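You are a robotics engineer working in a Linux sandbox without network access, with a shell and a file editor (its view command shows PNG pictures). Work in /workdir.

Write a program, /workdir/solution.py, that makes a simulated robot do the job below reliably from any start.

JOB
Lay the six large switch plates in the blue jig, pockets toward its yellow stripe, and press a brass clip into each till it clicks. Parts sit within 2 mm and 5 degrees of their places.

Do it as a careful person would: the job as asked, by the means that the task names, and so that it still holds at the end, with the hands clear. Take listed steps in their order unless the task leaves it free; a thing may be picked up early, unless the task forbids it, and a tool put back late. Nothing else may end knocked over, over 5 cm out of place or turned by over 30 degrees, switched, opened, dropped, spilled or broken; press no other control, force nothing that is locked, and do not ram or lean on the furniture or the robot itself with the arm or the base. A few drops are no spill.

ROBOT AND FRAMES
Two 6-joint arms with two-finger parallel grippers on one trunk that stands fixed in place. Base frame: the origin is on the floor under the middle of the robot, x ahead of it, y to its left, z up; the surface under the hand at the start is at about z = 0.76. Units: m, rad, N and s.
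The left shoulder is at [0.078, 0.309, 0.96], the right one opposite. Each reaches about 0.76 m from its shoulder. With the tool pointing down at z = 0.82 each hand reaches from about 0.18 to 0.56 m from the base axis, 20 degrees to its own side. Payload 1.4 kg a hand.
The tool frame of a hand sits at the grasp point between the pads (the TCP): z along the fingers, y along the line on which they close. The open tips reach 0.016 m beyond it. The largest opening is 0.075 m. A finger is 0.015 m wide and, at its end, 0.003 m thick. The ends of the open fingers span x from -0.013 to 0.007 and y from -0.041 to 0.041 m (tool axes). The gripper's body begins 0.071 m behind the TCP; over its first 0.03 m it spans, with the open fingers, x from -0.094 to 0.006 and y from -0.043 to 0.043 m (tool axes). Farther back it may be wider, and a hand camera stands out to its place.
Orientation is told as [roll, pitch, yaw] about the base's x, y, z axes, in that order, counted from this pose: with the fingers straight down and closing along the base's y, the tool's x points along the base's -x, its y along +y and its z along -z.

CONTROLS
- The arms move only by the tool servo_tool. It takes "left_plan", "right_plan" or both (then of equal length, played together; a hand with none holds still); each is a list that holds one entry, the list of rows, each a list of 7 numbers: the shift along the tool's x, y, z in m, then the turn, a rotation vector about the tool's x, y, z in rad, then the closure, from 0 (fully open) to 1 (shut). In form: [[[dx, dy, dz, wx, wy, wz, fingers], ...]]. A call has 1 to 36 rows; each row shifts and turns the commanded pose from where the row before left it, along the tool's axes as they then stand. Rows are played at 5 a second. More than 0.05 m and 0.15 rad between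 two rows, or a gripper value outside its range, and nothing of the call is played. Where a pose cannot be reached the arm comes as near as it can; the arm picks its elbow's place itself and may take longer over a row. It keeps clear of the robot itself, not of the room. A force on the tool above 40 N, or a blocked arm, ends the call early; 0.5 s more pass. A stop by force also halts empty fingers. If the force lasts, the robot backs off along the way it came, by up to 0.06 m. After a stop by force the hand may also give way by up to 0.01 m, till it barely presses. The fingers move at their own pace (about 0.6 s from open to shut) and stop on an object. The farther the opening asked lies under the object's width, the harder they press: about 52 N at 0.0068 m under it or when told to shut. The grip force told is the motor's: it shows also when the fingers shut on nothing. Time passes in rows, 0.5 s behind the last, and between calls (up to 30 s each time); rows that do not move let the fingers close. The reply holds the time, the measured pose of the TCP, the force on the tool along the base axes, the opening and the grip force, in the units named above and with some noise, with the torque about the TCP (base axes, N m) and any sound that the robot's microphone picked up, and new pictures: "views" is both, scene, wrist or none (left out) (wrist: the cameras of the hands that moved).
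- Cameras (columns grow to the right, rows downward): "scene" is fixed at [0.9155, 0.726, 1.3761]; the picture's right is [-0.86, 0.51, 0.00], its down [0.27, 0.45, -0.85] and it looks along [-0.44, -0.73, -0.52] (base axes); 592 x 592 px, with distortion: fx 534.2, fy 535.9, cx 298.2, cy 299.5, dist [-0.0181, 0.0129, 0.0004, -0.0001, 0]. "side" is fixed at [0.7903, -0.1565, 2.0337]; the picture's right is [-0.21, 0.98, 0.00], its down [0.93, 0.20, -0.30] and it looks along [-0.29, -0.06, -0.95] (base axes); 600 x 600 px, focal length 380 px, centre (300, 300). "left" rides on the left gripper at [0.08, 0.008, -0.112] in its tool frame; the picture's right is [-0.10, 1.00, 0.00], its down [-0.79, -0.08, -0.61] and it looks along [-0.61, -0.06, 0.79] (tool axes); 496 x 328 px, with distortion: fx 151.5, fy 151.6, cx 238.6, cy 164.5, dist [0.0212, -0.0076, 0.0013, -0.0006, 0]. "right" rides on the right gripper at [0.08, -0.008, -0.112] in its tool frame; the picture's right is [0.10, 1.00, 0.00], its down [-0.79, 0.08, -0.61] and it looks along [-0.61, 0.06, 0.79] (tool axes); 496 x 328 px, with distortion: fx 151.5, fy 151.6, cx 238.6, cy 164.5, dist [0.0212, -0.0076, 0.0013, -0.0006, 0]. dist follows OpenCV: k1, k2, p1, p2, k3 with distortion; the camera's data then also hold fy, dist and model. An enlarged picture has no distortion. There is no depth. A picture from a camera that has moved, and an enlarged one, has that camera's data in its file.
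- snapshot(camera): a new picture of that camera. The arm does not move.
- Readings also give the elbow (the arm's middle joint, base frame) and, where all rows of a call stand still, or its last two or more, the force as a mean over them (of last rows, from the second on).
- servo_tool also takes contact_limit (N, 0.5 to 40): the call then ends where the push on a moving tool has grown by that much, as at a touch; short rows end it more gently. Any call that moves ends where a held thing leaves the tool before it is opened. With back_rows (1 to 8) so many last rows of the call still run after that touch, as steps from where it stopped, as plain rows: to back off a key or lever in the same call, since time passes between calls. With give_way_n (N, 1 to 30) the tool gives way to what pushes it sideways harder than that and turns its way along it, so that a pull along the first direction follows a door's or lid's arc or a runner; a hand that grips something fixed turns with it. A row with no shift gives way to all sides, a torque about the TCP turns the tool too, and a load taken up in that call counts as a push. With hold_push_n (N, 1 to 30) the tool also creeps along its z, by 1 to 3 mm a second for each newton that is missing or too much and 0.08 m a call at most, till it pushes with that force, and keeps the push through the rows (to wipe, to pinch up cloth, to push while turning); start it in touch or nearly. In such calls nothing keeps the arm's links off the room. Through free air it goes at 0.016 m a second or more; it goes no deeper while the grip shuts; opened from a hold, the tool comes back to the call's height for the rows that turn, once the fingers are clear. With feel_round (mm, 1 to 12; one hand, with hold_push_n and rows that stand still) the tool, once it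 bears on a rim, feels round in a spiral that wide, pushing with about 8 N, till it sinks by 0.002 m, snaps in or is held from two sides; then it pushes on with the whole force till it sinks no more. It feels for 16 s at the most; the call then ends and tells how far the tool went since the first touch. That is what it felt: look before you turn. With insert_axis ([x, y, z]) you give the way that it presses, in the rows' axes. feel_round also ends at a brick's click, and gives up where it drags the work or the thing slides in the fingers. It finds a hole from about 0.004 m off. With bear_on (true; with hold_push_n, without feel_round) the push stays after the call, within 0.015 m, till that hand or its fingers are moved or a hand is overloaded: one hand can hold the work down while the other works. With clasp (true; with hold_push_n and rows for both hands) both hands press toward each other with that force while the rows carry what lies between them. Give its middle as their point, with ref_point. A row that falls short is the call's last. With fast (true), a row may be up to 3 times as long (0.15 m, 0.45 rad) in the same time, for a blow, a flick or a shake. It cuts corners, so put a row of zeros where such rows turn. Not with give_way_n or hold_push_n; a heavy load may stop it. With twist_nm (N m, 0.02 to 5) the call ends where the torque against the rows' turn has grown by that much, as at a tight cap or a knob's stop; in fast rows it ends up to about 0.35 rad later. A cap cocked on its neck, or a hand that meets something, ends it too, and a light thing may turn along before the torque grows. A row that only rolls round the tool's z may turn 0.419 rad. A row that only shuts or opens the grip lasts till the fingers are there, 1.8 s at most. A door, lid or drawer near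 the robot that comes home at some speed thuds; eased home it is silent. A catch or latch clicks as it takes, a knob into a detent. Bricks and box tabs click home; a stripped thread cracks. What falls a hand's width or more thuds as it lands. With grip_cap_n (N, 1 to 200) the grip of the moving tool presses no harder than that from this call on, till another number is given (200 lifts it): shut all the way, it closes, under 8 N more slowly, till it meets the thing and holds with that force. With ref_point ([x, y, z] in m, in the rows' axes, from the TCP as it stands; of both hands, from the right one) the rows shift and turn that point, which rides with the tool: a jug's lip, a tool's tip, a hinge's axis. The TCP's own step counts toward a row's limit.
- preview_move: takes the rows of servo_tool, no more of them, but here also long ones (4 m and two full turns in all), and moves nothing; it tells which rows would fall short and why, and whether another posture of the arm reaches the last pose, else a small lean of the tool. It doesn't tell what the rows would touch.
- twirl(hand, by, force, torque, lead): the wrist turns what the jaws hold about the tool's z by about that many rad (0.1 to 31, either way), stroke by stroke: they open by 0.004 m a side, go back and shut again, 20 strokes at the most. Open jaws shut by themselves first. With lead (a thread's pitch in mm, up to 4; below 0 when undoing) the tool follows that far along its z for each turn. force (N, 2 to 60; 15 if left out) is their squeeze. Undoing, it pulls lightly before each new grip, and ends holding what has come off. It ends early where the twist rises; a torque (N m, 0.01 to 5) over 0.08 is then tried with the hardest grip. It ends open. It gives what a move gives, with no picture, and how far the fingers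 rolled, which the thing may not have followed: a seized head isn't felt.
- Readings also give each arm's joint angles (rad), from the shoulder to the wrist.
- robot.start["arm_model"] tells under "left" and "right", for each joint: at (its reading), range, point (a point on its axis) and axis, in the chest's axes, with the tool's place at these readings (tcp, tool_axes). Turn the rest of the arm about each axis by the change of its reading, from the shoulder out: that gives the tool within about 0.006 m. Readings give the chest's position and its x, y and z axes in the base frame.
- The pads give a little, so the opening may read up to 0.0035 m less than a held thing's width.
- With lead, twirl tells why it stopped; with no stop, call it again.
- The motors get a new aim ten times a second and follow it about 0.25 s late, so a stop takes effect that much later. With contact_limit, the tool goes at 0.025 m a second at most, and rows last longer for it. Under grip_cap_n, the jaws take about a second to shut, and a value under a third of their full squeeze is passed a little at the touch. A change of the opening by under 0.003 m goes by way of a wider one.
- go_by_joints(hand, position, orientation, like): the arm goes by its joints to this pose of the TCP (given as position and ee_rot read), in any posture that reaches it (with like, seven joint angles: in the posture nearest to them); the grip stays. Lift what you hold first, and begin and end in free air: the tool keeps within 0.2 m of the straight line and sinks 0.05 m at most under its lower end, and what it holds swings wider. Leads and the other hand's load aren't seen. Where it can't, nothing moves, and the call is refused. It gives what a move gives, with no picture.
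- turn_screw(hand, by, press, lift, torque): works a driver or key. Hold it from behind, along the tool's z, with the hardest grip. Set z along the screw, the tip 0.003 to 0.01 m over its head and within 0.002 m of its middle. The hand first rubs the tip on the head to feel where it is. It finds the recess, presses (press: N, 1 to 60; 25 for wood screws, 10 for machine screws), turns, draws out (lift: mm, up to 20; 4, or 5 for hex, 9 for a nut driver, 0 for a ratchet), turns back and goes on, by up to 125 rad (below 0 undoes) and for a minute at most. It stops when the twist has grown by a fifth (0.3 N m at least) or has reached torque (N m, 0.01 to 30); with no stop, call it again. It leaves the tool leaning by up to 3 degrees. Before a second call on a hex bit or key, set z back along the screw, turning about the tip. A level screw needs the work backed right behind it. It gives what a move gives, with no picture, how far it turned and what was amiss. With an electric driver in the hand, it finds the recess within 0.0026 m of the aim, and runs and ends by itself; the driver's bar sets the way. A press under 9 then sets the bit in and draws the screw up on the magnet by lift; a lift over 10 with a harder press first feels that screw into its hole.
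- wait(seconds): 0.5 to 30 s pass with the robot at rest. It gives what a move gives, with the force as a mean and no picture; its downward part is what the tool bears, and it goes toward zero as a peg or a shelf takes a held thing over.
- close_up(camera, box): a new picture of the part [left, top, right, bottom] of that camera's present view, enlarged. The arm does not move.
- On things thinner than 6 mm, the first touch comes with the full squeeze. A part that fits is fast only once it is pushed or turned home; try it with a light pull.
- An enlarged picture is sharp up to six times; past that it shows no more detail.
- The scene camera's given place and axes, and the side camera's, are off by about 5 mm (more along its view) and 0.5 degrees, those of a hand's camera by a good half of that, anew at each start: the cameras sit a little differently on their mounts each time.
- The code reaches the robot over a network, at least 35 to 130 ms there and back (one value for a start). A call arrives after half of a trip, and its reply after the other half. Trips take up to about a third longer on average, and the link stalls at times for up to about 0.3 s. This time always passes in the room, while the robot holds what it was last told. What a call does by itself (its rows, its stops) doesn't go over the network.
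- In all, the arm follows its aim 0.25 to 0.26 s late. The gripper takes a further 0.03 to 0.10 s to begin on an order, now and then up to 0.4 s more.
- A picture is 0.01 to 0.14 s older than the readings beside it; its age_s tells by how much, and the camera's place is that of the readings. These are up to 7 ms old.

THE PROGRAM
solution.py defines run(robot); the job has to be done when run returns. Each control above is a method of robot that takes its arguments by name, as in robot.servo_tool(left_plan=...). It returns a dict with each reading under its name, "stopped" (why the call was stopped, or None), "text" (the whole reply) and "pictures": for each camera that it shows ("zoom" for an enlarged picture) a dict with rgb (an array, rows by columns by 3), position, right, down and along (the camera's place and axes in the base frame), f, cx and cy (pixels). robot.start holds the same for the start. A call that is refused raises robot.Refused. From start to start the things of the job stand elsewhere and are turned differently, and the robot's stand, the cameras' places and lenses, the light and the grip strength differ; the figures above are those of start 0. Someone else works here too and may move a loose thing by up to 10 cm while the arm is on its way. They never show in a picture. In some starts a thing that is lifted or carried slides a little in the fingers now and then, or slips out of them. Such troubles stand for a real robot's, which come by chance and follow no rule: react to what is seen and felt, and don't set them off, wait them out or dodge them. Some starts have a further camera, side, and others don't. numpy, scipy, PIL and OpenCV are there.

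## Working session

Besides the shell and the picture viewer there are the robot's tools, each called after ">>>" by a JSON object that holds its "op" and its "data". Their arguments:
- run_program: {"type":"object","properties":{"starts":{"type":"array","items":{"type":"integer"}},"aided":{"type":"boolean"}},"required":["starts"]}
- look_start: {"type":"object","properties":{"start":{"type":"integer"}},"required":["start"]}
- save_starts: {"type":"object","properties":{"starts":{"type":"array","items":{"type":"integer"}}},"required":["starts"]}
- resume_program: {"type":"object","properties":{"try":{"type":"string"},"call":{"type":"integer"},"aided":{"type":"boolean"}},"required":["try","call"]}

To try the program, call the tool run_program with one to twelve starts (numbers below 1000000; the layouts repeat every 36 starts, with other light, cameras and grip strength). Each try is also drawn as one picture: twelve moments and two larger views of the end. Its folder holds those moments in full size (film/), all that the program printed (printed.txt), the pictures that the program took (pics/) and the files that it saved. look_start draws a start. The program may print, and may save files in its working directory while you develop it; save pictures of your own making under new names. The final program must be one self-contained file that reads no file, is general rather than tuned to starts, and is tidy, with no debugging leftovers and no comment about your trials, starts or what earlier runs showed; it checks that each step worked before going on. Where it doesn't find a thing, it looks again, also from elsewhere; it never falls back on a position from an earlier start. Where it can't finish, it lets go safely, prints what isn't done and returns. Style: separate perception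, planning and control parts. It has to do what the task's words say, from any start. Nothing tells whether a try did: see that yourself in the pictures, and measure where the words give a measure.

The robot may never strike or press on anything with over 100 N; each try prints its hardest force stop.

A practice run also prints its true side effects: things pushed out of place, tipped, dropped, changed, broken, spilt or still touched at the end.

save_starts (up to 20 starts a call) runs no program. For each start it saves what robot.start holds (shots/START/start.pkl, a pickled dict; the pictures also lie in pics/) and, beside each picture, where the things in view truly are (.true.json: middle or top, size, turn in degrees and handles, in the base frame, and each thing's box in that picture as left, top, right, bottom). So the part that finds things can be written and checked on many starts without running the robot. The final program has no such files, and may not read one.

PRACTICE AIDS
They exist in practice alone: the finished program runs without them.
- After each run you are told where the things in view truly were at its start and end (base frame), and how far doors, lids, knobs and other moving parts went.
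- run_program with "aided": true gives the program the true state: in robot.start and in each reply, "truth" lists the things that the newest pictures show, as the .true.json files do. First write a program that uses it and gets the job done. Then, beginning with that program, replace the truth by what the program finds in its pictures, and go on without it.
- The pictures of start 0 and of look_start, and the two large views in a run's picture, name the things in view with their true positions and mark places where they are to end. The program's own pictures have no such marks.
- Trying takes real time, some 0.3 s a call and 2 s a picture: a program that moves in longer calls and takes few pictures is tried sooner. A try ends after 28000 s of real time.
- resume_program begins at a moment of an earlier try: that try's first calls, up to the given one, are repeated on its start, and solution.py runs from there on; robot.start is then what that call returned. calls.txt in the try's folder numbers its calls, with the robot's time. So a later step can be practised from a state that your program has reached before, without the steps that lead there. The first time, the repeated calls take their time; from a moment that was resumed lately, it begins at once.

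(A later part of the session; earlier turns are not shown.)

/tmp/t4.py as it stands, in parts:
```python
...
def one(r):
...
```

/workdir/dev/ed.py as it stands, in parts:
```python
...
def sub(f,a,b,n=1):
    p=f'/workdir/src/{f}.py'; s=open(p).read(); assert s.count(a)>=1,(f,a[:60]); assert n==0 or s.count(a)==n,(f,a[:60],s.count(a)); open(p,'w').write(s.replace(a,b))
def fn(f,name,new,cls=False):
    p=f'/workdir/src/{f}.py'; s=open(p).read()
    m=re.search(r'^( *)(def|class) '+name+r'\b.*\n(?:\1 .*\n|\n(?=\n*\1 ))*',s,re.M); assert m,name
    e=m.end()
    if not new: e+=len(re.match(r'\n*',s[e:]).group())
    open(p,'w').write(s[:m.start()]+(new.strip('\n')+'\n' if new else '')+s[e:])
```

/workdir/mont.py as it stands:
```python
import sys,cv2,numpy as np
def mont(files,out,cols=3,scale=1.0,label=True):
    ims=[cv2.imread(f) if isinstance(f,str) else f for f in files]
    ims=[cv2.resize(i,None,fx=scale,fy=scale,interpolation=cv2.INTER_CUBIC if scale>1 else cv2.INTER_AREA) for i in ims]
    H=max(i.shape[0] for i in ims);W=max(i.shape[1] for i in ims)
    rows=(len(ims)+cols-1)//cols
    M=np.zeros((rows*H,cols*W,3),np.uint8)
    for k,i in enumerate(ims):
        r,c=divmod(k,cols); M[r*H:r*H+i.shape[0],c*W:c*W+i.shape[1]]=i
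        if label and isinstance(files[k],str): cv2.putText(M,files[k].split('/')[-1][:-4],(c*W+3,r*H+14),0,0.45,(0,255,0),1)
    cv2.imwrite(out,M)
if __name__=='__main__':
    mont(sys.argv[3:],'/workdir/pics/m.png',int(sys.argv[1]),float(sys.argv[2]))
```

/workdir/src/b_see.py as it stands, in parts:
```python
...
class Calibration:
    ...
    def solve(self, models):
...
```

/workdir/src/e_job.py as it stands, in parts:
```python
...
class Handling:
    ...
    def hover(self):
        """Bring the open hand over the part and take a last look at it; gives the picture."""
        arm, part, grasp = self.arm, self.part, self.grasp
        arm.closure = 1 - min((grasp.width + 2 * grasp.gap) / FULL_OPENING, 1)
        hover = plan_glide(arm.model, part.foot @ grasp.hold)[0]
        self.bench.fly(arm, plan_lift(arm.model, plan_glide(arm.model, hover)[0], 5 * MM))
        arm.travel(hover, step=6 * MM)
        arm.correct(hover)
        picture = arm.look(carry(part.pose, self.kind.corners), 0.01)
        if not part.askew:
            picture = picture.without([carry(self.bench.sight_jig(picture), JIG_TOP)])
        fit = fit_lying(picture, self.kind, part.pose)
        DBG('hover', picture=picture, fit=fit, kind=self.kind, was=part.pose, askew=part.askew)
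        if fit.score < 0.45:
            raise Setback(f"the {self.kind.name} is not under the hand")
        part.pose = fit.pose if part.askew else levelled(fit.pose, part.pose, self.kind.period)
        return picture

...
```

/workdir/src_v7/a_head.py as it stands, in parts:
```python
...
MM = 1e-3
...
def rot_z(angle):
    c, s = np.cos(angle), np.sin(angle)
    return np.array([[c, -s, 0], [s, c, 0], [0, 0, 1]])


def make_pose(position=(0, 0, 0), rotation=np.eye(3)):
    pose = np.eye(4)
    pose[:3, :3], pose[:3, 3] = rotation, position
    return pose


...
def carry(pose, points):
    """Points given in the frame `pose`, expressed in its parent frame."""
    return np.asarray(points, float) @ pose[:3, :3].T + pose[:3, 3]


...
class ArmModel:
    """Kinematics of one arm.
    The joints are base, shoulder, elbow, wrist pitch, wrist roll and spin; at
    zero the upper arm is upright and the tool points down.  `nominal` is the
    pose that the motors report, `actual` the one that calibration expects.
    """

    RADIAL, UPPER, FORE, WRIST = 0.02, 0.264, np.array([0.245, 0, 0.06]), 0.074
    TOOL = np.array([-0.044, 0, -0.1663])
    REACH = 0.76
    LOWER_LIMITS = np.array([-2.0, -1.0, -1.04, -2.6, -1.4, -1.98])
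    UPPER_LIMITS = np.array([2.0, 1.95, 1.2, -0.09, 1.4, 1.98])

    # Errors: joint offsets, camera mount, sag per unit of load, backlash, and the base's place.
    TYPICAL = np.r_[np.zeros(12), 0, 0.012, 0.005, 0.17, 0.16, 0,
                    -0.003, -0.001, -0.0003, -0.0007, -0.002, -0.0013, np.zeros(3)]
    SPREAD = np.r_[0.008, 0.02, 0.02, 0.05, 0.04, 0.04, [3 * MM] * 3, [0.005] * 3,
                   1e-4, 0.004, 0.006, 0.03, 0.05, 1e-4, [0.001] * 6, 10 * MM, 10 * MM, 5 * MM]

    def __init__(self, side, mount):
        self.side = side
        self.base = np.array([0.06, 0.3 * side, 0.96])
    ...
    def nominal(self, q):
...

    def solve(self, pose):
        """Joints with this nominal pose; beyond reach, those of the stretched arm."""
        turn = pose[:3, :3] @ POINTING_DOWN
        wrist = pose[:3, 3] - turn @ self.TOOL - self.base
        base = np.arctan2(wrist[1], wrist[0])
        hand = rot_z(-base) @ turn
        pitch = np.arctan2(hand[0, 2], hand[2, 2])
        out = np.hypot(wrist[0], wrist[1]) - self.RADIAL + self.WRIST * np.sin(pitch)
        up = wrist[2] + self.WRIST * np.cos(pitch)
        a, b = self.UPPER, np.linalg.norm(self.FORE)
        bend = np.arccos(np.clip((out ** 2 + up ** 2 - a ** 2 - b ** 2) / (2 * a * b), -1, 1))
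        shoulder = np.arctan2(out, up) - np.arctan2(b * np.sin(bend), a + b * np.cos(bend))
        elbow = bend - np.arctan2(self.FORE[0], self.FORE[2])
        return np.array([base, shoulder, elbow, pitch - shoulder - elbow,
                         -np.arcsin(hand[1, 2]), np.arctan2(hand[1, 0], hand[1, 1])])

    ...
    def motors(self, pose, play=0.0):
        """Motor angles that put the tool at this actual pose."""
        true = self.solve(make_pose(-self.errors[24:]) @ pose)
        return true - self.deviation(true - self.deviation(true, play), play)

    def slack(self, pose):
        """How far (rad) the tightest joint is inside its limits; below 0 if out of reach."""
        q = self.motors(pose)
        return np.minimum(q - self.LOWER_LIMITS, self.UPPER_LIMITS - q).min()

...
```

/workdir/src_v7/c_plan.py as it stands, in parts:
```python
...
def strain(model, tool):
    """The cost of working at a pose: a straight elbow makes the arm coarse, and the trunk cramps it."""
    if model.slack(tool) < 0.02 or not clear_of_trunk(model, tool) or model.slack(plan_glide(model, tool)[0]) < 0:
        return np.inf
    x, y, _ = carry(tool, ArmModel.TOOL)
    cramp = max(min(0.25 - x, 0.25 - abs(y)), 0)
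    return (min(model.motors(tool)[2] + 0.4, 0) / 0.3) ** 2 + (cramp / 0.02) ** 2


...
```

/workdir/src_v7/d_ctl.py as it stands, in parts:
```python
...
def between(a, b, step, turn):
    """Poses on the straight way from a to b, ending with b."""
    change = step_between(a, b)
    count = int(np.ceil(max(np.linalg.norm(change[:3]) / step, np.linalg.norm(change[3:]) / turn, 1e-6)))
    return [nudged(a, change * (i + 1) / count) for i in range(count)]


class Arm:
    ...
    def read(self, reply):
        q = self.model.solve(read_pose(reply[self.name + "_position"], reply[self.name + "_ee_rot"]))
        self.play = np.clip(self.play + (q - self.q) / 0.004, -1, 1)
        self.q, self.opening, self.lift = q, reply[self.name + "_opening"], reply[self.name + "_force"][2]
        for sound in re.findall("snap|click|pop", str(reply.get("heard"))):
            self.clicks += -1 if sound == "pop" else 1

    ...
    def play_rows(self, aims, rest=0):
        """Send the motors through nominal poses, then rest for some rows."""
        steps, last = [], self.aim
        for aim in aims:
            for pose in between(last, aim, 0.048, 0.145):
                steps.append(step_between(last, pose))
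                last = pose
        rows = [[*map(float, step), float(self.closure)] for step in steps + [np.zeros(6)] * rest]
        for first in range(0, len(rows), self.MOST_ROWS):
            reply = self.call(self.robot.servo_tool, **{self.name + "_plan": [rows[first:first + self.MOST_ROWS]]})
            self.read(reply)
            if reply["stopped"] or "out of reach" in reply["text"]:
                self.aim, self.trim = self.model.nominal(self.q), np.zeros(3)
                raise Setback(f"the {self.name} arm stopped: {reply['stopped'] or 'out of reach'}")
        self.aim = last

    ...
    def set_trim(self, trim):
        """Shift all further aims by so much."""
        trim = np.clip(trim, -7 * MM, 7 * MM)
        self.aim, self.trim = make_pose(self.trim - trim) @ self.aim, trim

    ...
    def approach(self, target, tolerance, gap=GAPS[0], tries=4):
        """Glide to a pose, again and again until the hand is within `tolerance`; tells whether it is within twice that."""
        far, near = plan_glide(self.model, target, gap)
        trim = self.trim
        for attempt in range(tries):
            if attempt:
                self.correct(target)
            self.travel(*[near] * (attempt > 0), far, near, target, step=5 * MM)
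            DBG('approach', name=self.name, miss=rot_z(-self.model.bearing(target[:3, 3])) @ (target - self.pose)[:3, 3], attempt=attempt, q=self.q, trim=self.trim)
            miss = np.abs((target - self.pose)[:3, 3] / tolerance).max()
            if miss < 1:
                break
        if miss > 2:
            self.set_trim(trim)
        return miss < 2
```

```bash
cd /workdir && cp -r src src_v8 && python3 - <<'E'
exec(open('dev/ed.py').read())
sub('a_head','''    LOWER_LIMITS = np.array([-2.0, -1.0, -1.04, -2.6, -1.4, -1.98])
''','''    LOWER_LIMITS = np.array([-2.0, -1.0, -1.4, -2.6, -1.4, -1.98])
''')
sub('a_head','''    UPPER_LIMITS = np.array([2.0, 1.95, 1.2, -0.09, 1.4, 1.98])
''','''    UPPER_LIMITS = np.array([2.0, 1.95, 1.2, -0.09, 1.4, 1.98])
    STRAIGHTEST_ELBOW = -1.04
''')
sub('a_head','''    def solve(self, pose):
        """Joints with this nominal pose; beyond reach, those of the stretched arm."""''','''    def solve(self, pose, least_bend=0.0):
        """Joints with this nominal pose; beyond reach, those of the arm stretched toward it."""''')
sub('a_head','''(2 * a * b), -1, 1))''','''(2 * a * b), -1, np.cos(least_bend)))''')
sub('a_head','''        return np.minimum(q - self.LOWER_LIMITS, self.UPPER_LIMITS - q).min()''','''        return min(*(q - self.LOWER_LIMITS), *(self.UPPER_LIMITS - q), q[2] - self.STRAIGHTEST_ELBOW)''')
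sub('c_plan','''    return (min(model.motors(tool)[2] + 0.4, 0) / 0.3) ** 2 + (cramp / 0.02) ** 2''','''    elbow = model.motors(tool)[2]
    return (min(elbow + 0.4, 0) / 0.3) ** 2 + (min(elbow + 0.85, 0) / 0.07) ** 2 + (cramp / 0.02) ** 2''')
sub('d_ctl','''        for aim in aims:
            for pose in between(last, aim, 0.048, 0.145):''','''        for aim in aims:
            aim = make_pose(-self.trim) @ self.model.nominal(self.model.solve(make_pose(self.trim) @ aim, 0.16))
            for pose in between(last, aim, 0.048, 0.145):''')
sub('d_ctl','''        """Send the motors through nominal poses, then rest for some rows."""''','''        """Send the motors through nominal poses, as far as they are within reach, then rest for some rows."""''')
sub('d_ctl','''        trim = np.clip(trim, -7 * MM, 7 * MM)
''','')
fn('d_ctl','correct','''
    def correct(self, target, around):
        """Learn from what the hand has missed a pose by, keeping the trim near an earlier one."""
        outward = rot_z(self.q[0])
        trim = self.trim + outward @ ((0.6, 1.0, 0.7) * (outward.T @ (target - self.pose)[:3, 3]))
        self.set_trim(np.clip(trim, around - 7 * MM, around + 7 * MM))
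''')
sub('d_ctl','self.correct(target)','self.correct(target, trim)')
sub('e_job','arm.correct(hover)','arm.correct(hover, arm.trim)')
E
grep -n "correct(\|set_trim\|\.trim" src/*.py | grep -v DBG; sed -n '/def push_clip/,/^class Handling/p' src/e_job.py; cat dev/simplan.py; cat build.py
```

```text
src/d_ctl.py:39:        self.trim = np.zeros(3)
src/d_ctl.py:91:            aim = make_pose(-self.trim) @ self.model.nominal(self.model.solve(make_pose(self.trim) @ aim, 0.16))
src/d_ctl.py:100:                self.aim, self.trim = self.model.nominal(self.q), np.zeros(3)
src/d_ctl.py:161:    def set_trim(self, trim):
src/d_ctl.py:163:        self.aim, self.trim = make_pose(self.trim - trim) @ self.aim, trim
src/d_ctl.py:165:    def correct(self, target, around):
src/d_ctl.py:168:        trim = self.trim + outward @ ((0.6, 1.0, 0.7) * (outward.T @ (target - self.pose)[:3, 3]))
src/d_ctl.py:169:        self.set_trim(np.clip(trim, around - 7 * MM, around + 7 * MM))
src/d_ctl.py:174:        trim = self.trim
src/d_ctl.py:177:                self.correct(target, trim)
src/d_ctl.py:184:            self.set_trim(trim)
src/e_job.py:334:        arm.correct(hover, arm.trim)
    def push_clip(self, slot):
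        """Press the clip that lies in a slot's pocket down with shut fingertips."""
        model, tool = plan_push(self.models, self.jig @ seat_pose(CLIP, slot))
        arm = self.arm_of(model)
        arm.closure = 1.0
        self.fly(arm, plan_lift(model, plan_glide(model, tool)[0], 0.015))
        picture = arm.look(carry(self.jig @ slot_pose(slot), PLATE.corners), 0.03)
        tool = self.sight_jig(picture, self.clip_solids([slot])) @ inverse(self.jig) @ tool
        arm.approach(raised(tool, 5 * MM), 1.5 * MM)
        arm.travel(tool, step=2 * MM)
        DBG('push', slot=slot, picture=arm.look(carry(self.jig @ slot_pose(slot), PLATE.corners), 0.01), miss=(tool - arm.pose)[:3, 3])
        arm.press_home()
        arm.ease()
        arm.withdraw(3 * MM)

    def audit(self, slots=SLOTS):
        """Look at what has been seated in some slots, strike off what is not in place, and press in clips that have popped."""
        for slot in slots:
            amiss = self.check(slot, [kind for kind in self.seated if slot in self.seated[kind]])
            if amiss:
                print(f"The {amiss[0].name} of slot {slot + 1} is not in its seat.")
                self.lose(amiss[0], [(self.jig @ slot_pose(slot))[:3, 3]], askew=True)
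                for kind in {amiss[0], CLIP}:
                    self.seated[kind].discard(slot)
        for slot in slots:
            if slot in self.seated[CLIP] and self.clicks < len(self.seated[CLIP]):
                self.push_clip(slot)


class Handling:
exec(open('/workdir/dev/lib.py').read())
import time
st=pickle.load(open('shots/0/start.pkl','rb')); JT=pickle.load(open('dev/jigtrue.pkl','rb'))
class R: start=st
for s in map(int,sys.argv[1:]):
    job=Job(R); b=job.bench; b.calibration.jig=make_pose((*JT[s],0.772)); t0=time.time()
    b.clutter.level[:]=0; b.clutter.level[int((JT[s][0]+0.07-0.45)/0.002)+275:]=1
    for t in TR[s]:
        if 'large' in t['name'] or 'brass' in t['name']:
            b.loose.append(Part(PLATE if 'large' in t['name'] else CLIP,make_pose((*t['centre'][:2],0.76),rot_z(t['yaw']*DEG))))
    out=[]
    for kind in (PLATE,CLIP):
        for n in range(20):
            if len(b.seated[kind])==6: break
            m=job.plan(kind)
            if m is None: out.append('NONE'); break
            g=m.grasp; out.append('%s%s%s%s%s'%('RL'[m.model.side>0],g.quarter,'t%d'%round(g.tilt/DEG) if g.tilt else '','!%.0f'%m.cost if m.cost>3.5 else '','>%d'%m.slot if m.slot is not None else '>s'))
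            if m.slot is None: m.part.pose=m.goal@inverse(m.grasp.hold)
            else: b.loose.remove(m.part); b.seated[kind].add(m.slot)
        out.append('|')
    print(s,len(out)-2,'%.0fs'%(time.time()-t0),' '.join(out),flush=True)
import sys,re
parts=['a_head','b_see','c_plan','d_ctl','e_job']
src=''.join(open(f'/workdir/src/{p}.py').read() for p in parts)
if len(sys.argv)>1 and sys.argv[1]=='final':
    src=''.join(l for l in src.splitlines(True) if 'DBG(' not in l)
else:
    src+=open('/workdir/src/z_debug.py').read()
    for a in sys.argv[1:]: src+=open(f'/workdir/src/{a}.py').read()
open('/workdir/solution.py','w').write(src); compile(src,'s','exec')
```

```bash
cd /workdir && OMP_NUM_THREADS=1 python3 - <<'E'
exec(open('/workdir/dev/lib.py').read())
m=ArmModel(-1,np.eye(4)); rng=np.random.default_rng(0); w=0
for _ in range(2000):
    q=rng.uniform((-1.5,-.5,-1.15,-2.5,-1.3,-1.9),(1.5,1.9,1.2,-.1,1.3,1.9)); p=m.nominal(q)
    if np.hypot(*(carry(p,[ArmModel.TOOL*(-1,1,-1)*-1])[0]-m.base)[:2])<0.15: continue
    d=abs(m.nominal(m.solve(p,0.16))-p).max(); 
    if d>1e-6: w+=1
print('bad',w)
E
(OMP_NUM_THREADS=1 python3 dev/simplan.py 2 3 25 26 & OMP_NUM_THREADS=1 python3 dev/simplan.py 30 35 16 23; wait)
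```

```text
bad 0
30 13 13s R0>2 R0>1 R0t9>4 R3>0 R1t21>5 R0t48!10>s R0>3 | R2>0 L2t6>5 L0t12>3 L2t15>4 R0t18>1 L0t21!4>2 |
2 15 14s R0>0 R0>1 R0t6>2 R1t18>5 R1t18>4 R1t33!6>s R0>3 | R0t12>1 L0t15>5 L2t21>4 R3t18>3 L1t39!7>s R1>2 L0t48!12>s R0>0 |
35 13 12s R0>3 R0>0 R1>2 R1>1 R0t12>5 R2t48!10>s R1>4 | L0>5 L0t3>4 R2t6>1 L2t9>3 R0t18>0 L1t21>2 |
3 14 12s R0>0 R0t6>3 R0t15>4 R0t21!4>5 R2t21>s R1>1 R1t48!10>s R0>2 | R0>0 L0>5 L2>4 L0t6>3 L0t9>2 L3t21!4>1 |
16 15 13s R0>0 R0>1 R1>2 R0t15>4 R2t21>s L0>5 R3t42!8>s R0t6>3 | R2>0 L2>4 L2>5 L0t9>2 L2t21!5>1 L1t33!5>s L0>3 |
25 13 13s R0>1 R1>2 R0t6>4 R1>0 R0t12>5 R0t33!4>s R0>3 | L0>5 L0>4 L2t9>3 R0t9>2 R2t15>1 R2t21>0 |
23 16 13s R0>0 R0t9>2 R0t15>3 R1t21>4 R2>s L0>5 R2t27>s R1>1 | L0>4 L0>5 L0>2 L1t21>1 L2t27!4>s L2>3 R0t36!5>s R0>0 |
26 13 12s R0>0 R0>2 R1t12>3 R0t15>4 R0t21>5 R2t27>s R1>1 | L0>5 L2>3 L2>4 L2t9>2 L2t15>1 L1t21>0 |
```

```bash
cd /workdir && wc -l src/*.py && sed -n 1,470p src/b_see.py
```

```text
   232 src/a_head.py
   834 src/b_see.py
   403 src/c_plan.py
   185 src/d_ctl.py
   630 src/e_job.py
    22 src/x1.py
    71 src/x2.py
    18 src/x3.py
    21 src/x4.py
    19 src/x5.py
    17 src/x6.py
    38 src/x7.py
    36 src/z_debug.py
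  2526 total


# ======================================================================
# Perception
# ======================================================================

def line_edges(start, end, pieces, trim, normal=(0, 0, 1), facing=0.0):
    """Pieces of an edge, given in mm, that shows where its face is turned to the camera.

    Each piece is a row of start, end, the face's normal and the least facing.
    """
    start, end = np.array(start, float), np.array(end, float)
    along = (end - start) / np.linalg.norm(end - start)
    stops = np.linspace(start + along * trim, end - along * trim, pieces + 1) * MM
    return [np.r_[a, b, normal, facing] for a, b in zip(stops, stops[1:])]


def rectangle_edges(x0, x1, half_y, z, pieces, trim, walls=0, face=1, facing=0.0, y=0.0):
    """Edges of a level rectangle that show with its top or bottom `face`, or with its outer or inner `walls` (1, -1)."""
    corners = [(x1, y - half_y, z), (x1, y + half_y, z), (x0, y + half_y, z), (x0, y - half_y, z)]
    outward = np.array([(1, 0, 0), (0, 1, 0), (-1, 0, 0), (0, -1, 0)])
    edges = []
    for i in range(4):
        normal = walls * outward[i] if walls else (0, 0, face)
        edges += line_edges(corners[i], corners[(i + 1) % 4], pieces[1 - i % 2], trim, normal, facing)
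    return edges


def upper_edges(size):
    """Edges of the upper face of a box, four pieces to a side."""
    length, width, height = size / MM
    return np.array(rectangle_edges(-length / 2, length / 2, width / 2, height, (4, 4), 1.5))


@dataclass(eq=False)
class Kind:
    """A kind of part: its size, the turn that maps it on itself, and its edges."""
    name: str
    size: np.ndarray
    period: float
    seat_depth: float
    edges: np.ndarray

    @property
    def corners(self):
        return box_corners(self.size[0] / 2, self.size[1] / 2, 0, self.size[2])

    @property
    def middle(self):
        return make_pose((0, 0, self.size[2] / 2))

    def turned(self, pose, turn):
        """A part's pose after a turn about its middle."""
        return pose @ self.middle @ make_pose(rotation=turn) @ inverse(self.middle)


POCKET_EDGES = rectangle_edges(-1.3, 20.55, 6.95, 10, (5, 4), 1)


def plate_edges():
    edges = rectangle_edges(-27.8, 27.8, 12.35, 10, (8, 4), 2) + POCKET_EDGES
    edges += rectangle_edges(-27.8, 27.8, 12.35, 10, (8, 4), 2, walls=1, facing=0.8)
    edges += rectangle_edges(-27.5, 27.5, 12.25, 0, (8, 4), 2, walls=1, facing=0.15)
    edges += rectangle_edges(-27.5, 27.5, 12.25, 0, (8, 4), 2, face=-1, facing=0.1)
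    for sx, sy in itertools.product((-1, 1), repeat=2):
        edges += line_edges((sx * 27.8, sy * 12.35, 0), (sx * 27.8, sy * 12.35, 10), 2, 1.5, (0, sy, 0), 0.8)
    return np.array(edges)


def clip_edges():
    edges = rectangle_edges(5, 10.3, 6.4, 12, (2, 4), 0.6) + rectangle_edges(-10.3, -5, 6.4, 12, (2, 4), 0.6)
    edges += rectangle_edges(-10.3, 10.3, 6.3, 0.4, (6, 4), 1, walls=1, facing=0.1)
    edges += rectangle_edges(-10.3, 10.3, 6.3, 0.4, (6, 4), 1, face=-1, facing=0.1)
    for sign in (-1, 1):
        edges += line_edges((-5, sign * 6.3, 11), (5, sign * 6.3, 11), 2, 1)
        edges += line_edges((-5, sign * 6.4, 11), (5, sign * 6.4, 11), 2, 1, (0, sign, 0), 0.5)
        edges += line_edges((sign * 10.4, -6.4, 12), (sign * 10.4, 6.4, 12), 2, 1, (sign, 0, 0), 0.5)
    for sx, sy in itertools.product((-1, 1), repeat=2):
        edges += line_edges((sx * 5, sy * 6.4, 12), (sx * 10.4, sy * 6.4, 12), 1, 0.6, (0, sy, 0), 0.5)
        for normal in ((sx, 0, 0), (0, sy, 0)):
            edges += line_edges((sx * 10.5, sy * 6.5, 0), (sx * 10.5, sy * 6.5, 11), 2, 1, normal, 0.1)
    return np.array(edges)


PLATE = Kind("plate", np.array([56, 25, 10]) * MM, 2 * np.pi, 4 * MM, plate_edges())
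CLIP = Kind("clip", np.array([21, 13, 12]) * MM, np.pi, 5 * MM, clip_edges())
CLIP_IN_PLATE = make_pose((9.65 * MM, 0, PLATE.size[2] - CLIP.seat_depth))
PLATE_TOP = PLATE.edges[PLATE.edges[:, 8] == 1]
POCKET_SHOWS = 0.45
LARGEST_CLIP_PATCH = (40 * MM) ** 2
PLATE_RIM = np.r_[grid(range(-24, 25, 4), (-9.7, 9.7), [10]), grid((-24, 24), (-5, 0, 5), [10])]
PLATE_SURROUND = np.r_[grid(range(-34, 35, 2), (-24, -21, 21, 24), [5]), grid((-39, -36, 36, 39), range(-18, 19, 2), [5])]

# Standard deviations of the pose of a part that stands on the table, lies anyhow, or should be in its seat.
UPRIGHT = np.array([5 * MM, 5 * MM, 2.5 * MM, 0.012, 0.012, 0.15])
ASKEW = np.array([6 * MM, 6 * MM, 6 * MM, 0.2, 0.2, 0.2])
SEATED = np.array([2 * MM, 2 * MM, 1 * MM, 0.08, 0.05, 0.05])

SLOTS = range(6)
SLOT_PITCH = 42 * MM
JIG_SIZE = np.array([90, 275.2, 12]) * MM
JIG_CORNERS = box_corners(JIG_SIZE[0] / 2, JIG_SIZE[1] / 2, -JIG_SIZE[2], 0)
JIG_TOP = JIG_CORNERS[1::2]
STRIPE = box_corners(6.5 * MM, 0.123, 0, 0) + (36.5 * MM, 0, 0)


def slot_pose(slot):
    """Where a plate sits in the jig's frame."""
    return make_pose((0, (slot - 2.5) * SLOT_PITCH, -PLATE.seat_depth))


def seat_pose(kind, slot):
    """Where a part of either kind belongs in the jig's frame."""
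    return slot_pose(slot) if kind is PLATE else slot_pose(slot) @ CLIP_IN_PLATE


def jig_outline(z, **showing):
    return rectangle_edges(-45, 45, 137.6, z, (6, 24), 6, **showing)


def jig_edges(filled=()):
    """Edges of the jig, with those of plates in the slots that are filled."""
    edges = jig_outline(0) + jig_outline(-12, walls=1, facing=0.2) + rectangle_edges(31.8, 41.2, 120.5, 0, (1, 24), 1)
    for slot in SLOTS:
        y = slot_pose(slot)[1, 3] / MM
        if slot in filled:
            edges += rectangle_edges(-28, 28, 12.5, 6, (4, 2), 2, y=y)
        else:
            edges += rectangle_edges(-28.5, 28.5, 13.05, 0, (4, 2), 2, walls=-1, facing=0.3, y=y)
    return np.array(edges)


class Picture:
    """An enlarged picture, the pose it was taken from, and what the hand hides in it."""

    def __init__(self, shot, pose):
        self.rgb = np.ascontiguousarray(shot["rgb"])
        self.focal, self.centre = shot["f"], np.array([shot["cx"], shot["cy"]]) - 0.5
        self.pose = pose
        self.soft = cv2.GaussianBlur(np.sqrt(self.rgb.astype(np.float32) / 255), (0, 0), 0.7)
        self.hidden = np.ones(self.rgb.shape[:2], np.uint8)
        self.hidden[2:-2, 2:-2] = 0

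    def project(self, points):
        local = carry(inverse(self.pose), points)
        return local[..., :2] / np.maximum(local[..., 2:], 1e-3) * self.focal + self.centre

    def project_each(self, poses, points):
        """Pixels of the same points carried by each of many poses."""
        local = carry_each((inverse(self.pose) @ poses).astype(np.float32), points.astype(np.float32))
        return local[..., :2] * (self.focal / np.maximum(local[..., 2:], 1e-3)) + self.centre.astype(np.float32)

    def seen_from(self, poses):
        """The camera's place in the frame of each of many poses."""
        return np.einsum("nij,ni->nj", poses[:, :3, :3], self.pose[:3, 3] - poses[:, :3, 3])

    def scale(self, pose):
        """Pixels to a millimetre at a pose."""
        return self.focal * MM / np.linalg.norm(pose[:3, 3] - self.pose[:3, 3])

    def before_lens(self, corners):
        """Corners of that part of a convex solid which lies in front of the camera."""
        corners = np.asarray(corners)
        depth = carry(inverse(self.pose), corners)[:, 2] - 0.02
        cuts = [corners[i] + (corners[j] - corners[i]) * depth[i] / (depth[i] - depth[j])
                for i in np.flatnonzero(depth > 0) for j in np.flatnonzero(depth <= 0)]
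        return np.array([*corners[depth > 0], *cuts])

    def silhouette(self, solids, margin):
        """Mask of some convex solids, each given by its corners, widened by `margin` pixels."""
        mask = np.zeros_like(self.hidden)
        for corners in filter(len, map(self.before_lens, solids)):
            hull = cv2.convexHull(np.round(self.project(corners)).astype(np.int32))
            cv2.fillConvexPoly(mask, hull, 1)
            cv2.polylines(mask, [hull], True, 1, 2 * int(margin) + 1)
        return mask

    def without(self, solids):
        """The same picture with some solids counted as hidden."""
        picture = copy.copy(self)
        picture.hidden = self.hidden | self.silhouette(solids, 2)
        return picture

    def hide_hand(self, tool, opening, doubt):
        solids = [box_corners(0.05, 0.08, -0.09, -0.058) + (-0.04, 0, 0)]
        for side in (-1, 1):
            for pair in zip(FINGER_SECTIONS, FINGER_SECTIONS[1:]):
                solids.append([(x, side * (opening / 2 + y), z) for z, thickness, back in pair
                               for x in (TIP_FRONT, back) for y in (0, thickness)])
        self.hidden |= self.silhouette([carry(tool, solid) for solid in solids], 2 + doubt * self.focal / 0.14)

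    def sample(self, image, pixels, outside=0):
        pixels = pixels.astype(np.float32)
        return cv2.remap(image, pixels[..., 0], pixels[..., 1], cv2.INTER_LINEAR, borderValue=outside)

    @cached_property
    def colours(self):
        """How much each pixel is jig blue, and how much brass or yellow, from 0 to 1."""
        red, green, blue = cv2.split(cv2.GaussianBlur(self.rgb.astype(np.float32), (0, 0), 0.8))
        blueness, yellowness = (blue - red) / (blue + 15), (green - blue) / (red + 15)
        return np.dstack([(blueness - 0.3) / 0.15 + 0.5, (yellowness - 0.25) / 0.1 + 0.5]).clip(0, 1)

    def slid(self, pose, rise):
        """The pose moved along its line of sight until it is `rise` higher."""
        sight = pose[:3, 3] - self.pose[:3, 3]
        return make_pose(sight * rise / sight[2]) @ pose

    @cached_property
    def grey(self):
        return self.soft.mean(2)

    def roughness(self, pose):
        """How much fine detail there is at each pixel, for a thing as far away as a pose."""
        return np.abs(self.grey - cv2.GaussianBlur(self.grey, (0, 0), 1.2 * self.scale(pose)))

    @cached_property
    def glare(self):
        """Where the picture is so bright that brass would lose its colour."""
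        green = cv2.GaussianBlur(self.rgb[..., 1], (0, 0), 0.8).astype(np.float32)
        return np.clip((green / max(green.max(), 200) - 0.8) / 0.08, 0, 1)


@dataclass
class Fit:
    """A fitted pose, the share of its edges in view, and the share of those that was confirmed."""
    pose: np.ndarray
    score: float
    seen: float
    askew: bool = False


def best_of(fits):
    return max(fits, key=lambda fit: fit.score + 0.3 * fit.seen)


def find_edges(image, hidden, ends, reach):
    """For each projected piece of edge: the nearest clear image edge, its normal and weight."""
    along = ends[:, 1] - ends[:, 0]
    normal = along[:, ::-1] * (1, -1) / (np.linalg.norm(along, axis=1, keepdims=True) + 1e-9)
    radius = int(2 * reach + 2)
    steps = np.arange(-radius - 1, radius + 2)
    stations = ends[:, None, 0] + along[:, None] * ((np.arange(7) + 0.5) / 7)[:, None]
    grid = (stations[:, :, None] + normal[:, None, None] * steps[:, None]).reshape(-1, len(steps), 2)
    grid = grid.astype(np.float32)
    profile = cv2.remap(image, grid[..., 0], grid[..., 1], cv2.INTER_LINEAR, borderMode=cv2.BORDER_REPLICATE)
    profile = profile.reshape(len(ends), 7, len(steps), -1).mean(1)
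    covered = cv2.remap(hidden, grid[..., 0], grid[..., 1], cv2.INTER_NEAREST, borderValue=1)
    covered = covered.reshape(len(ends), 7, -1).any(1)[:, 1:-1]
    slope, steps = np.linalg.norm(profile[:, 2:] - profile[:, :-2], axis=2), steps[1:-1]
    peak = np.zeros(slope.shape, bool)
    peak[:, 1:-1] = (slope[:, 1:-1] >= slope[:, 2:]) & (slope[:, 1:-1] > slope[:, :-2])
    peak &= ~covered
    best = np.argmax(peak * np.sqrt(slope) * np.exp(-0.5 * (steps / reach) ** 2), 1).clip(1, len(steps) - 2)
    rows = np.arange(len(ends))
    before, at, after = (slope[rows, best + i] for i in (-1, 0, 1))
    offset = steps[best] + np.clip(0.5 * (before - after) / (before - 2 * at + after - 1e-9), -0.5, 0.5)
    in_view = ~covered[:, radius]
    weight = np.clip(at / 0.03, 0, 1) ** 2 * peak[rows, best] * in_view
    return ends.mean(1) + normal * offset[:, None], normal, weight, in_view


def fit_edges(picture, edges, start, spread, reaches, image=None, covers=()):
    """Align a model's edges with the picture, held to the start by six standard deviations."""
    image = picture.soft if image is None else image
    hidden = picture.hidden | picture.silhouette(covers, 3)
    view, stiffness, pose = inverse(picture.pose), np.asarray(spread, float) ** -2, start
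    for reach in reaches:
        middles = (edges[:, :3] + edges[:, 3:6]) / 2
        sight = carry(inverse(pose), picture.pose[:3, 3]) - middles
        shown = (sight * edges[:, 6:9]).sum(1) > edges[:, 9] * np.linalg.norm(sight, axis=1)
        if not shown.any():
            return Fit(pose, 0.0, 0.0)
        middles = middles[shown]
        ends = picture.project(carry(pose, edges[shown, :6].reshape(-1, 2, 3)))
        target, normal, weight, in_view = find_edges(image, hidden, ends, reach)
        scale = max(reach / 2.5, 0.5)
        for _ in range(4):
            local = carry(view @ pose, middles)
            miss = ((picture.project(carry(pose, middles)) - target) * normal).sum(1)
            pull = np.c_[normal, -(normal * local[:, :2]).sum(1) / local[:, 2]] * picture.focal / local[:, 2:]
            pull = pull @ (view @ pose)[:3, :3]
            jacobian = np.c_[pull, np.cross(middles, pull)]
            weighted = jacobian.T * weight / (scale ** 2 + miss ** 2) / 4
            pose = nudged(pose, -np.linalg.solve(weighted @ jacobian + np.diag(stiffness),
                                                 weighted @ miss + stiffness * step_between(start, pose)))
    confirmed = (np.sqrt(weight) * (np.abs(miss) < max(1.0, 0.3 * picture.scale(pose)))).sum()
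    return Fit(pose, confirmed / max(in_view.sum(), 1), in_view.mean())


def edge_field(image, valid, blur):
    """Direction of an image's edges as a doubled angle, near 1 in length where they are clear."""
    image = cv2.GaussianBlur(image, (0, 0), blur)
    down, across = cv2.Sobel(image, -1, 0, 1) * blur / 8, cv2.Sobel(image, -1, 1, 0) * blur / 8
    dd, da, aa = (down * down).sum(2), (down * across).sum(2), (across * across).sum(2)
    valid = cv2.erode(valid.astype(np.uint8), np.ones((5, 5), np.uint8)) > 0
    noise = max(0.004, 3 * np.sqrt(np.median((dd + aa)[valid]))) if valid.any() else 1.0
    directions = np.dstack([aa - dd, -2 * da]) * (valid / (dd + aa + noise ** 2))[..., None]
    return cv2.GaussianBlur(directions.astype(np.float32), (0, 0), blur)


class Overhead:
    """A square of a level plane as seen in a picture; rows run along x, columns along y."""

    def __init__(self, picture, centre, half, z, cell):
        self.picture, self.cell = picture, cell
        reach = int(half / cell)
        rows, columns = np.mgrid[-reach:reach + 1, -reach:reach + 1] * cell
        self.points = np.dstack([rows + centre[0], columns + centre[1], np.full(rows.shape, z)])
        self.pixels = picture.project(self.points)
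        self.valid = picture.sample(picture.hidden.astype(np.float32), self.pixels, 1) < 0.01

    def warp(self, image):
        return self.picture.sample(image, self.pixels)

    def peaks(self, score, spacing, count):
        """The cells where a score is highest, at least `spacing` apart, with that score."""
        score = score.astype(np.float32)
        for _ in range(count):
            row, column = map(int, np.unravel_index(score.argmax(), score.shape))
            yield (row, column), score[row, column]
            cv2.circle(score, (column, row), int(spacing / self.cell), -1.0, -1)

    def search(self, features, stencil, yaws, spacing, count):
        """The best matches of a stencil, each as score and pose."""
        size, half = len(features), len(stencil(0, self.cell)) // 2
        padded = (fft.next_fast_len(size + 2 * half, True),) * 2
        spectrum = fft.rfft2(features.astype(np.float32), padded, axes=(0, 1))
        scores = []
        for yaw in yaws:
            template = fft.rfft2(stencil(yaw, self.cell)[::-1, ::-1].astype(np.float32), padded, axes=(0, 1))
            scores.append(fft.irfft2((spectrum * template).sum(2), padded)[half:half + size, half:half + size])
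        scores = np.array(scores)
        return [(score, make_pose(self.points[cell], rot_z(yaws[scores[:, cell[0], cell[1]].argmax()])))
                for cell, score in self.peaks(scores.max(0), spacing, count)]


def jig_stencil(yaw, cell):
    half = int(0.165 / cell)
    x, y, _ = np.moveaxis(np.dstack([*(np.mgrid[-half:half + 1, -half:half + 1] * cell),
                                     np.zeros((2 * half + 1,) * 2)]) @ rot_z(yaw), 2, 0)
    body = (abs(x) < JIG_SIZE[0] / 2) & (abs(y) < JIG_SIZE[1] / 2)
    stripe = (abs(x - 0.0365) < 0.008) & (abs(y) < 0.12)
    around = (abs(x) < JIG_SIZE[0] / 2 + 0.02) & (abs(y) < JIG_SIZE[1] / 2 + 0.02) & ~body
    return np.dstack([(body & ~stripe) * 1.0 - around, 3.0 * stripe]) / body.sum()


def outline_stencil(top):
    """Stencil of the edges on a part's upper face."""
    def stencil(yaw, cell):
        half = int(np.linalg.norm(top[:, :2], axis=1).max() / cell) + 4
        starts, ends = top[:, :3] @ rot_z(yaw).T, top[:, 3:6] @ rot_z(yaw).T
        doubled = 2 * np.arctan2(*(ends - starts)[:, 1::-1].T)
        template = np.zeros((2 * half + 1, 2 * half + 1, 2))
        for share in (np.arange(6) + 0.5) / 6:
            cells = np.round((starts + share * (ends - starts))[:, :2] / cell).astype(int) + half
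            np.add.at(template, tuple(cells.T), np.c_[np.cos(doubled), np.sin(doubled)])
        return template / (6 * len(top))
    return stencil


def fit_jig(picture, guess):
    """The empty jig, which may be some centimetres from the guess; its walls may look blue or merely dark."""
    wide, narrow = np.repeat((0.03, 0.1), 3), np.repeat((0.005, 0.015), 3)
    patch = cv2.GaussianBlur(cv2.morphologyEx(picture.colours.max(2), cv2.MORPH_CLOSE, np.ones((7, 7))), (0, 0), 1.5)
    outlines = jig_outline(0), jig_outline(0, walls=-1) + jig_outline(-12, walls=1)
    guesses = [fit_edges(picture, np.array(outline), guess, spread, (20, 14, 10, 7, 5, 3), image=patch).pose
               for outline in outlines for spread in (wide, narrow)]
    fit = best_of(fit_edges(picture, jig_edges(), pose, wide, (5, 3, 2, 1.5, 1.2)) for pose in guesses)
    return best_of([fit, fit_edges(picture, jig_edges(), fit.pose, wide, (8, 5, 3, 2, 1.5, 1.2))])


def track_jig(picture, guess, filled, covers=()):
    """The jig in a close view, where it is within a few millimetres of the guess."""
    reach = 2 * MM * picture.focal / np.linalg.norm(picture.pose[2, 3] - guess[2, 3])
    return fit_edges(picture, jig_edges(filled), guess, [1.5 * MM] * 3 + [0.005] * 3,
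                     np.geomspace(max(reach, 2), 1.3, 5), covers=covers)


def find_jig(picture):
    """The jig, found by its colours anywhere before the robot, or None."""
    z = TABLE_Z + JIG_SIZE[2]
    overhead = Overhead(picture, (0.45, 0), 0.4, z, 4 * MM)
    features = overhead.warp(picture.colours) * overhead.valid[..., None]
    (score, guess), = overhead.search(features, jig_stencil, np.arange(0, 360, 4) * DEG, 0, 1)
    if score < 0.4:
        return None
    fit = fit_jig(picture, guess)
    return fit if fit.score > 0.75 and fit.seen > 0.5 else None


def likeness(picture, kind, poses):
    """How well the colours suit a part at each of some poses, from 0 to 1.

    A plate's rim is neither blue nor brass.  A clip is brass, which may
    glare or look dark; its top has a steel ball between two posts, and its other faces are plain.
    """
    def grade(image, points, worst, best, normal=None, facing=0.0):
        pixels = picture.project_each(poses, points)
        values = np.ma.array(picture.sample(image, pixels), mask=picture.sample(picture.hidden, pixels, 1) > 0)
        grades = np.clip((values.mean(1).filled(best) - worst) / (best - worst), 0, 1)
        return grades if normal is None else np.where(sight @ normal > facing, grades, 1)

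    sight = picture.seen_from(poses)
    sight /= np.linalg.norm(sight, axis=1, keepdims=True)
    if kind is PLATE:
        return grade(picture.colours.max(2), PLATE_RIM, 0.85, 0.2)
    scale, roughness = picture.scale(poses[0]), picture.roughness(poses[0])
    brass = picture.colours[..., 1]
    bright = np.maximum(brass, picture.glare)
    ball = np.r_[grid((-1.5, 0, 1.5), [0], [11.5]), grid([0], (-1.5, 1.5), [11.5])]
    grades = (grade(np.maximum(bright, picture.grey < 0.42), grid((-9, 0, 9), (-5, 5), [3]), 0.2, 0.6)
              * grade(bright, grid((-9, -6.5, 6.5, 9), (-4.5, 0, 4.5), [12]), 0.4, 0.8, (0, 0, 1), 0.3)
              * grade(cv2.GaussianBlur(brass, (0, 0), 0.5 * scale), ball, 1.0, 0.35, (0, 0, 1), 0.45))
    for normal in np.array([(1, 0, 0), (-1, 0, 0), (0, 1, 0), (0, -1, 0), (0, 0, -1)]):
        face = grid(*[[side] if side else (-0.45, 0, 0.45) for side in normal]) / MM * kind.size / 2
        grades *= grade(roughness, face + (0, 0, kind.size[2] / 2), 0.06, 0.025, normal, 0.5)
    return grades


def fit_part(picture, kind, guess, spread=UPRIGHT, slack=1.5 * MM, covers=()):
    """Refine the pose of a part that is within about `slack` of the guess."""
    reaches = np.geomspace(max(slack / MM * picture.scale(guess), 2), 1.3, 5)
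    fit = fit_edges(picture, kind.edges, guess, spread, reaches, covers=covers)
    fit.score *= likeness(picture, kind, fit.pose[None])[0]
    return fit


def around(pose, *choices):
    """All poses got by nudging one with up to six lists of steps, one list for each axis."""
    steps = np.array(list(itertools.product(*choices, *[[0.0]] * (6 - len(choices)))))
    changes = np.tile(np.eye(4), (len(steps), 1, 1))
    changes[:, :3, :3], changes[:, :3, 3] = Rotation.from_rotvec(steps[:, 3:]).as_matrix(), steps[:, :3]
    return pose @ changes


def fit_best(picture, kind, guesses, spread=UPRIGHT, count=3, covers=()):
    """Fit a part from those few of many guessed poses whose edges suit the picture best."""
    directions = edge_field(picture.soft, picture.hidden == 0, max(0.8, 0.45 * picture.scale(guesses[0])))
    starts, ends, normals, least = np.split(kind.edges, (3, 6, 9), axis=1)
    sight = picture.seen_from(guesses)
    shown = sight @ normals.T - (starts * normals).sum(1) > np.linalg.norm(sight, axis=1, keepdims=True) * least.T
    starts, ends = picture.project_each(guesses, starts), picture.project_each(guesses, ends)
    doubled = 2 * np.arctan2(*np.moveaxis(ends - starts, 2, 0))
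    found = picture.sample(directions, (starts + ends) / 2)
    agreement = (found[..., 0] * np.cos(doubled) + found[..., 1] * np.sin(doubled)) * shown
    scores = agreement.sum(1) / np.sqrt(shown.sum(1) + 10) * likeness(picture, kind, guesses)
    fits, corners = [], carry_each(guesses, kind.corners)
    for _ in range(count):
        best = scores.argmax()
        fits.append(fit_part(picture, kind, guesses[best], spread, 1 * MM, covers=covers))
        scores[np.abs(corners - corners[best]).max((1, 2)) < 3 * MM] = -np.inf
    return best_of(fits)


def lying_spread(pose):
    """Standard deviations for a loose part; up and down they are small if it lies level on any of its faces."""
    upward = np.abs(pose[2, :3]) > 0.9
    level = np.r_[np.where(upward, UPRIGHT[2], UPRIGHT[0]), np.where(upward, UPRIGHT[5], UPRIGHT[3])]
    return level if lies_level(pose) else ASKEW


def fit_lying(picture, kind, guess):
    """Refine the pose of a loose part from a close view."""
    steps = np.arange(-6, 7) * MM
    turns = around(make_pose(guess[:3, 3]), steps, steps, np.array([-4, -1, 2]) * MM, [0], [0], (-0.07, 0, 0.07))
    return fit_best(picture, kind, turns @ make_pose(rotation=guess[:3, :3]), lying_spread(guess))


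def fit_held(picture, kind, guess, quarter, thorough):
    """Refine the pose of a part in the fingers, which close along its y axis if `quarter` is even.
```

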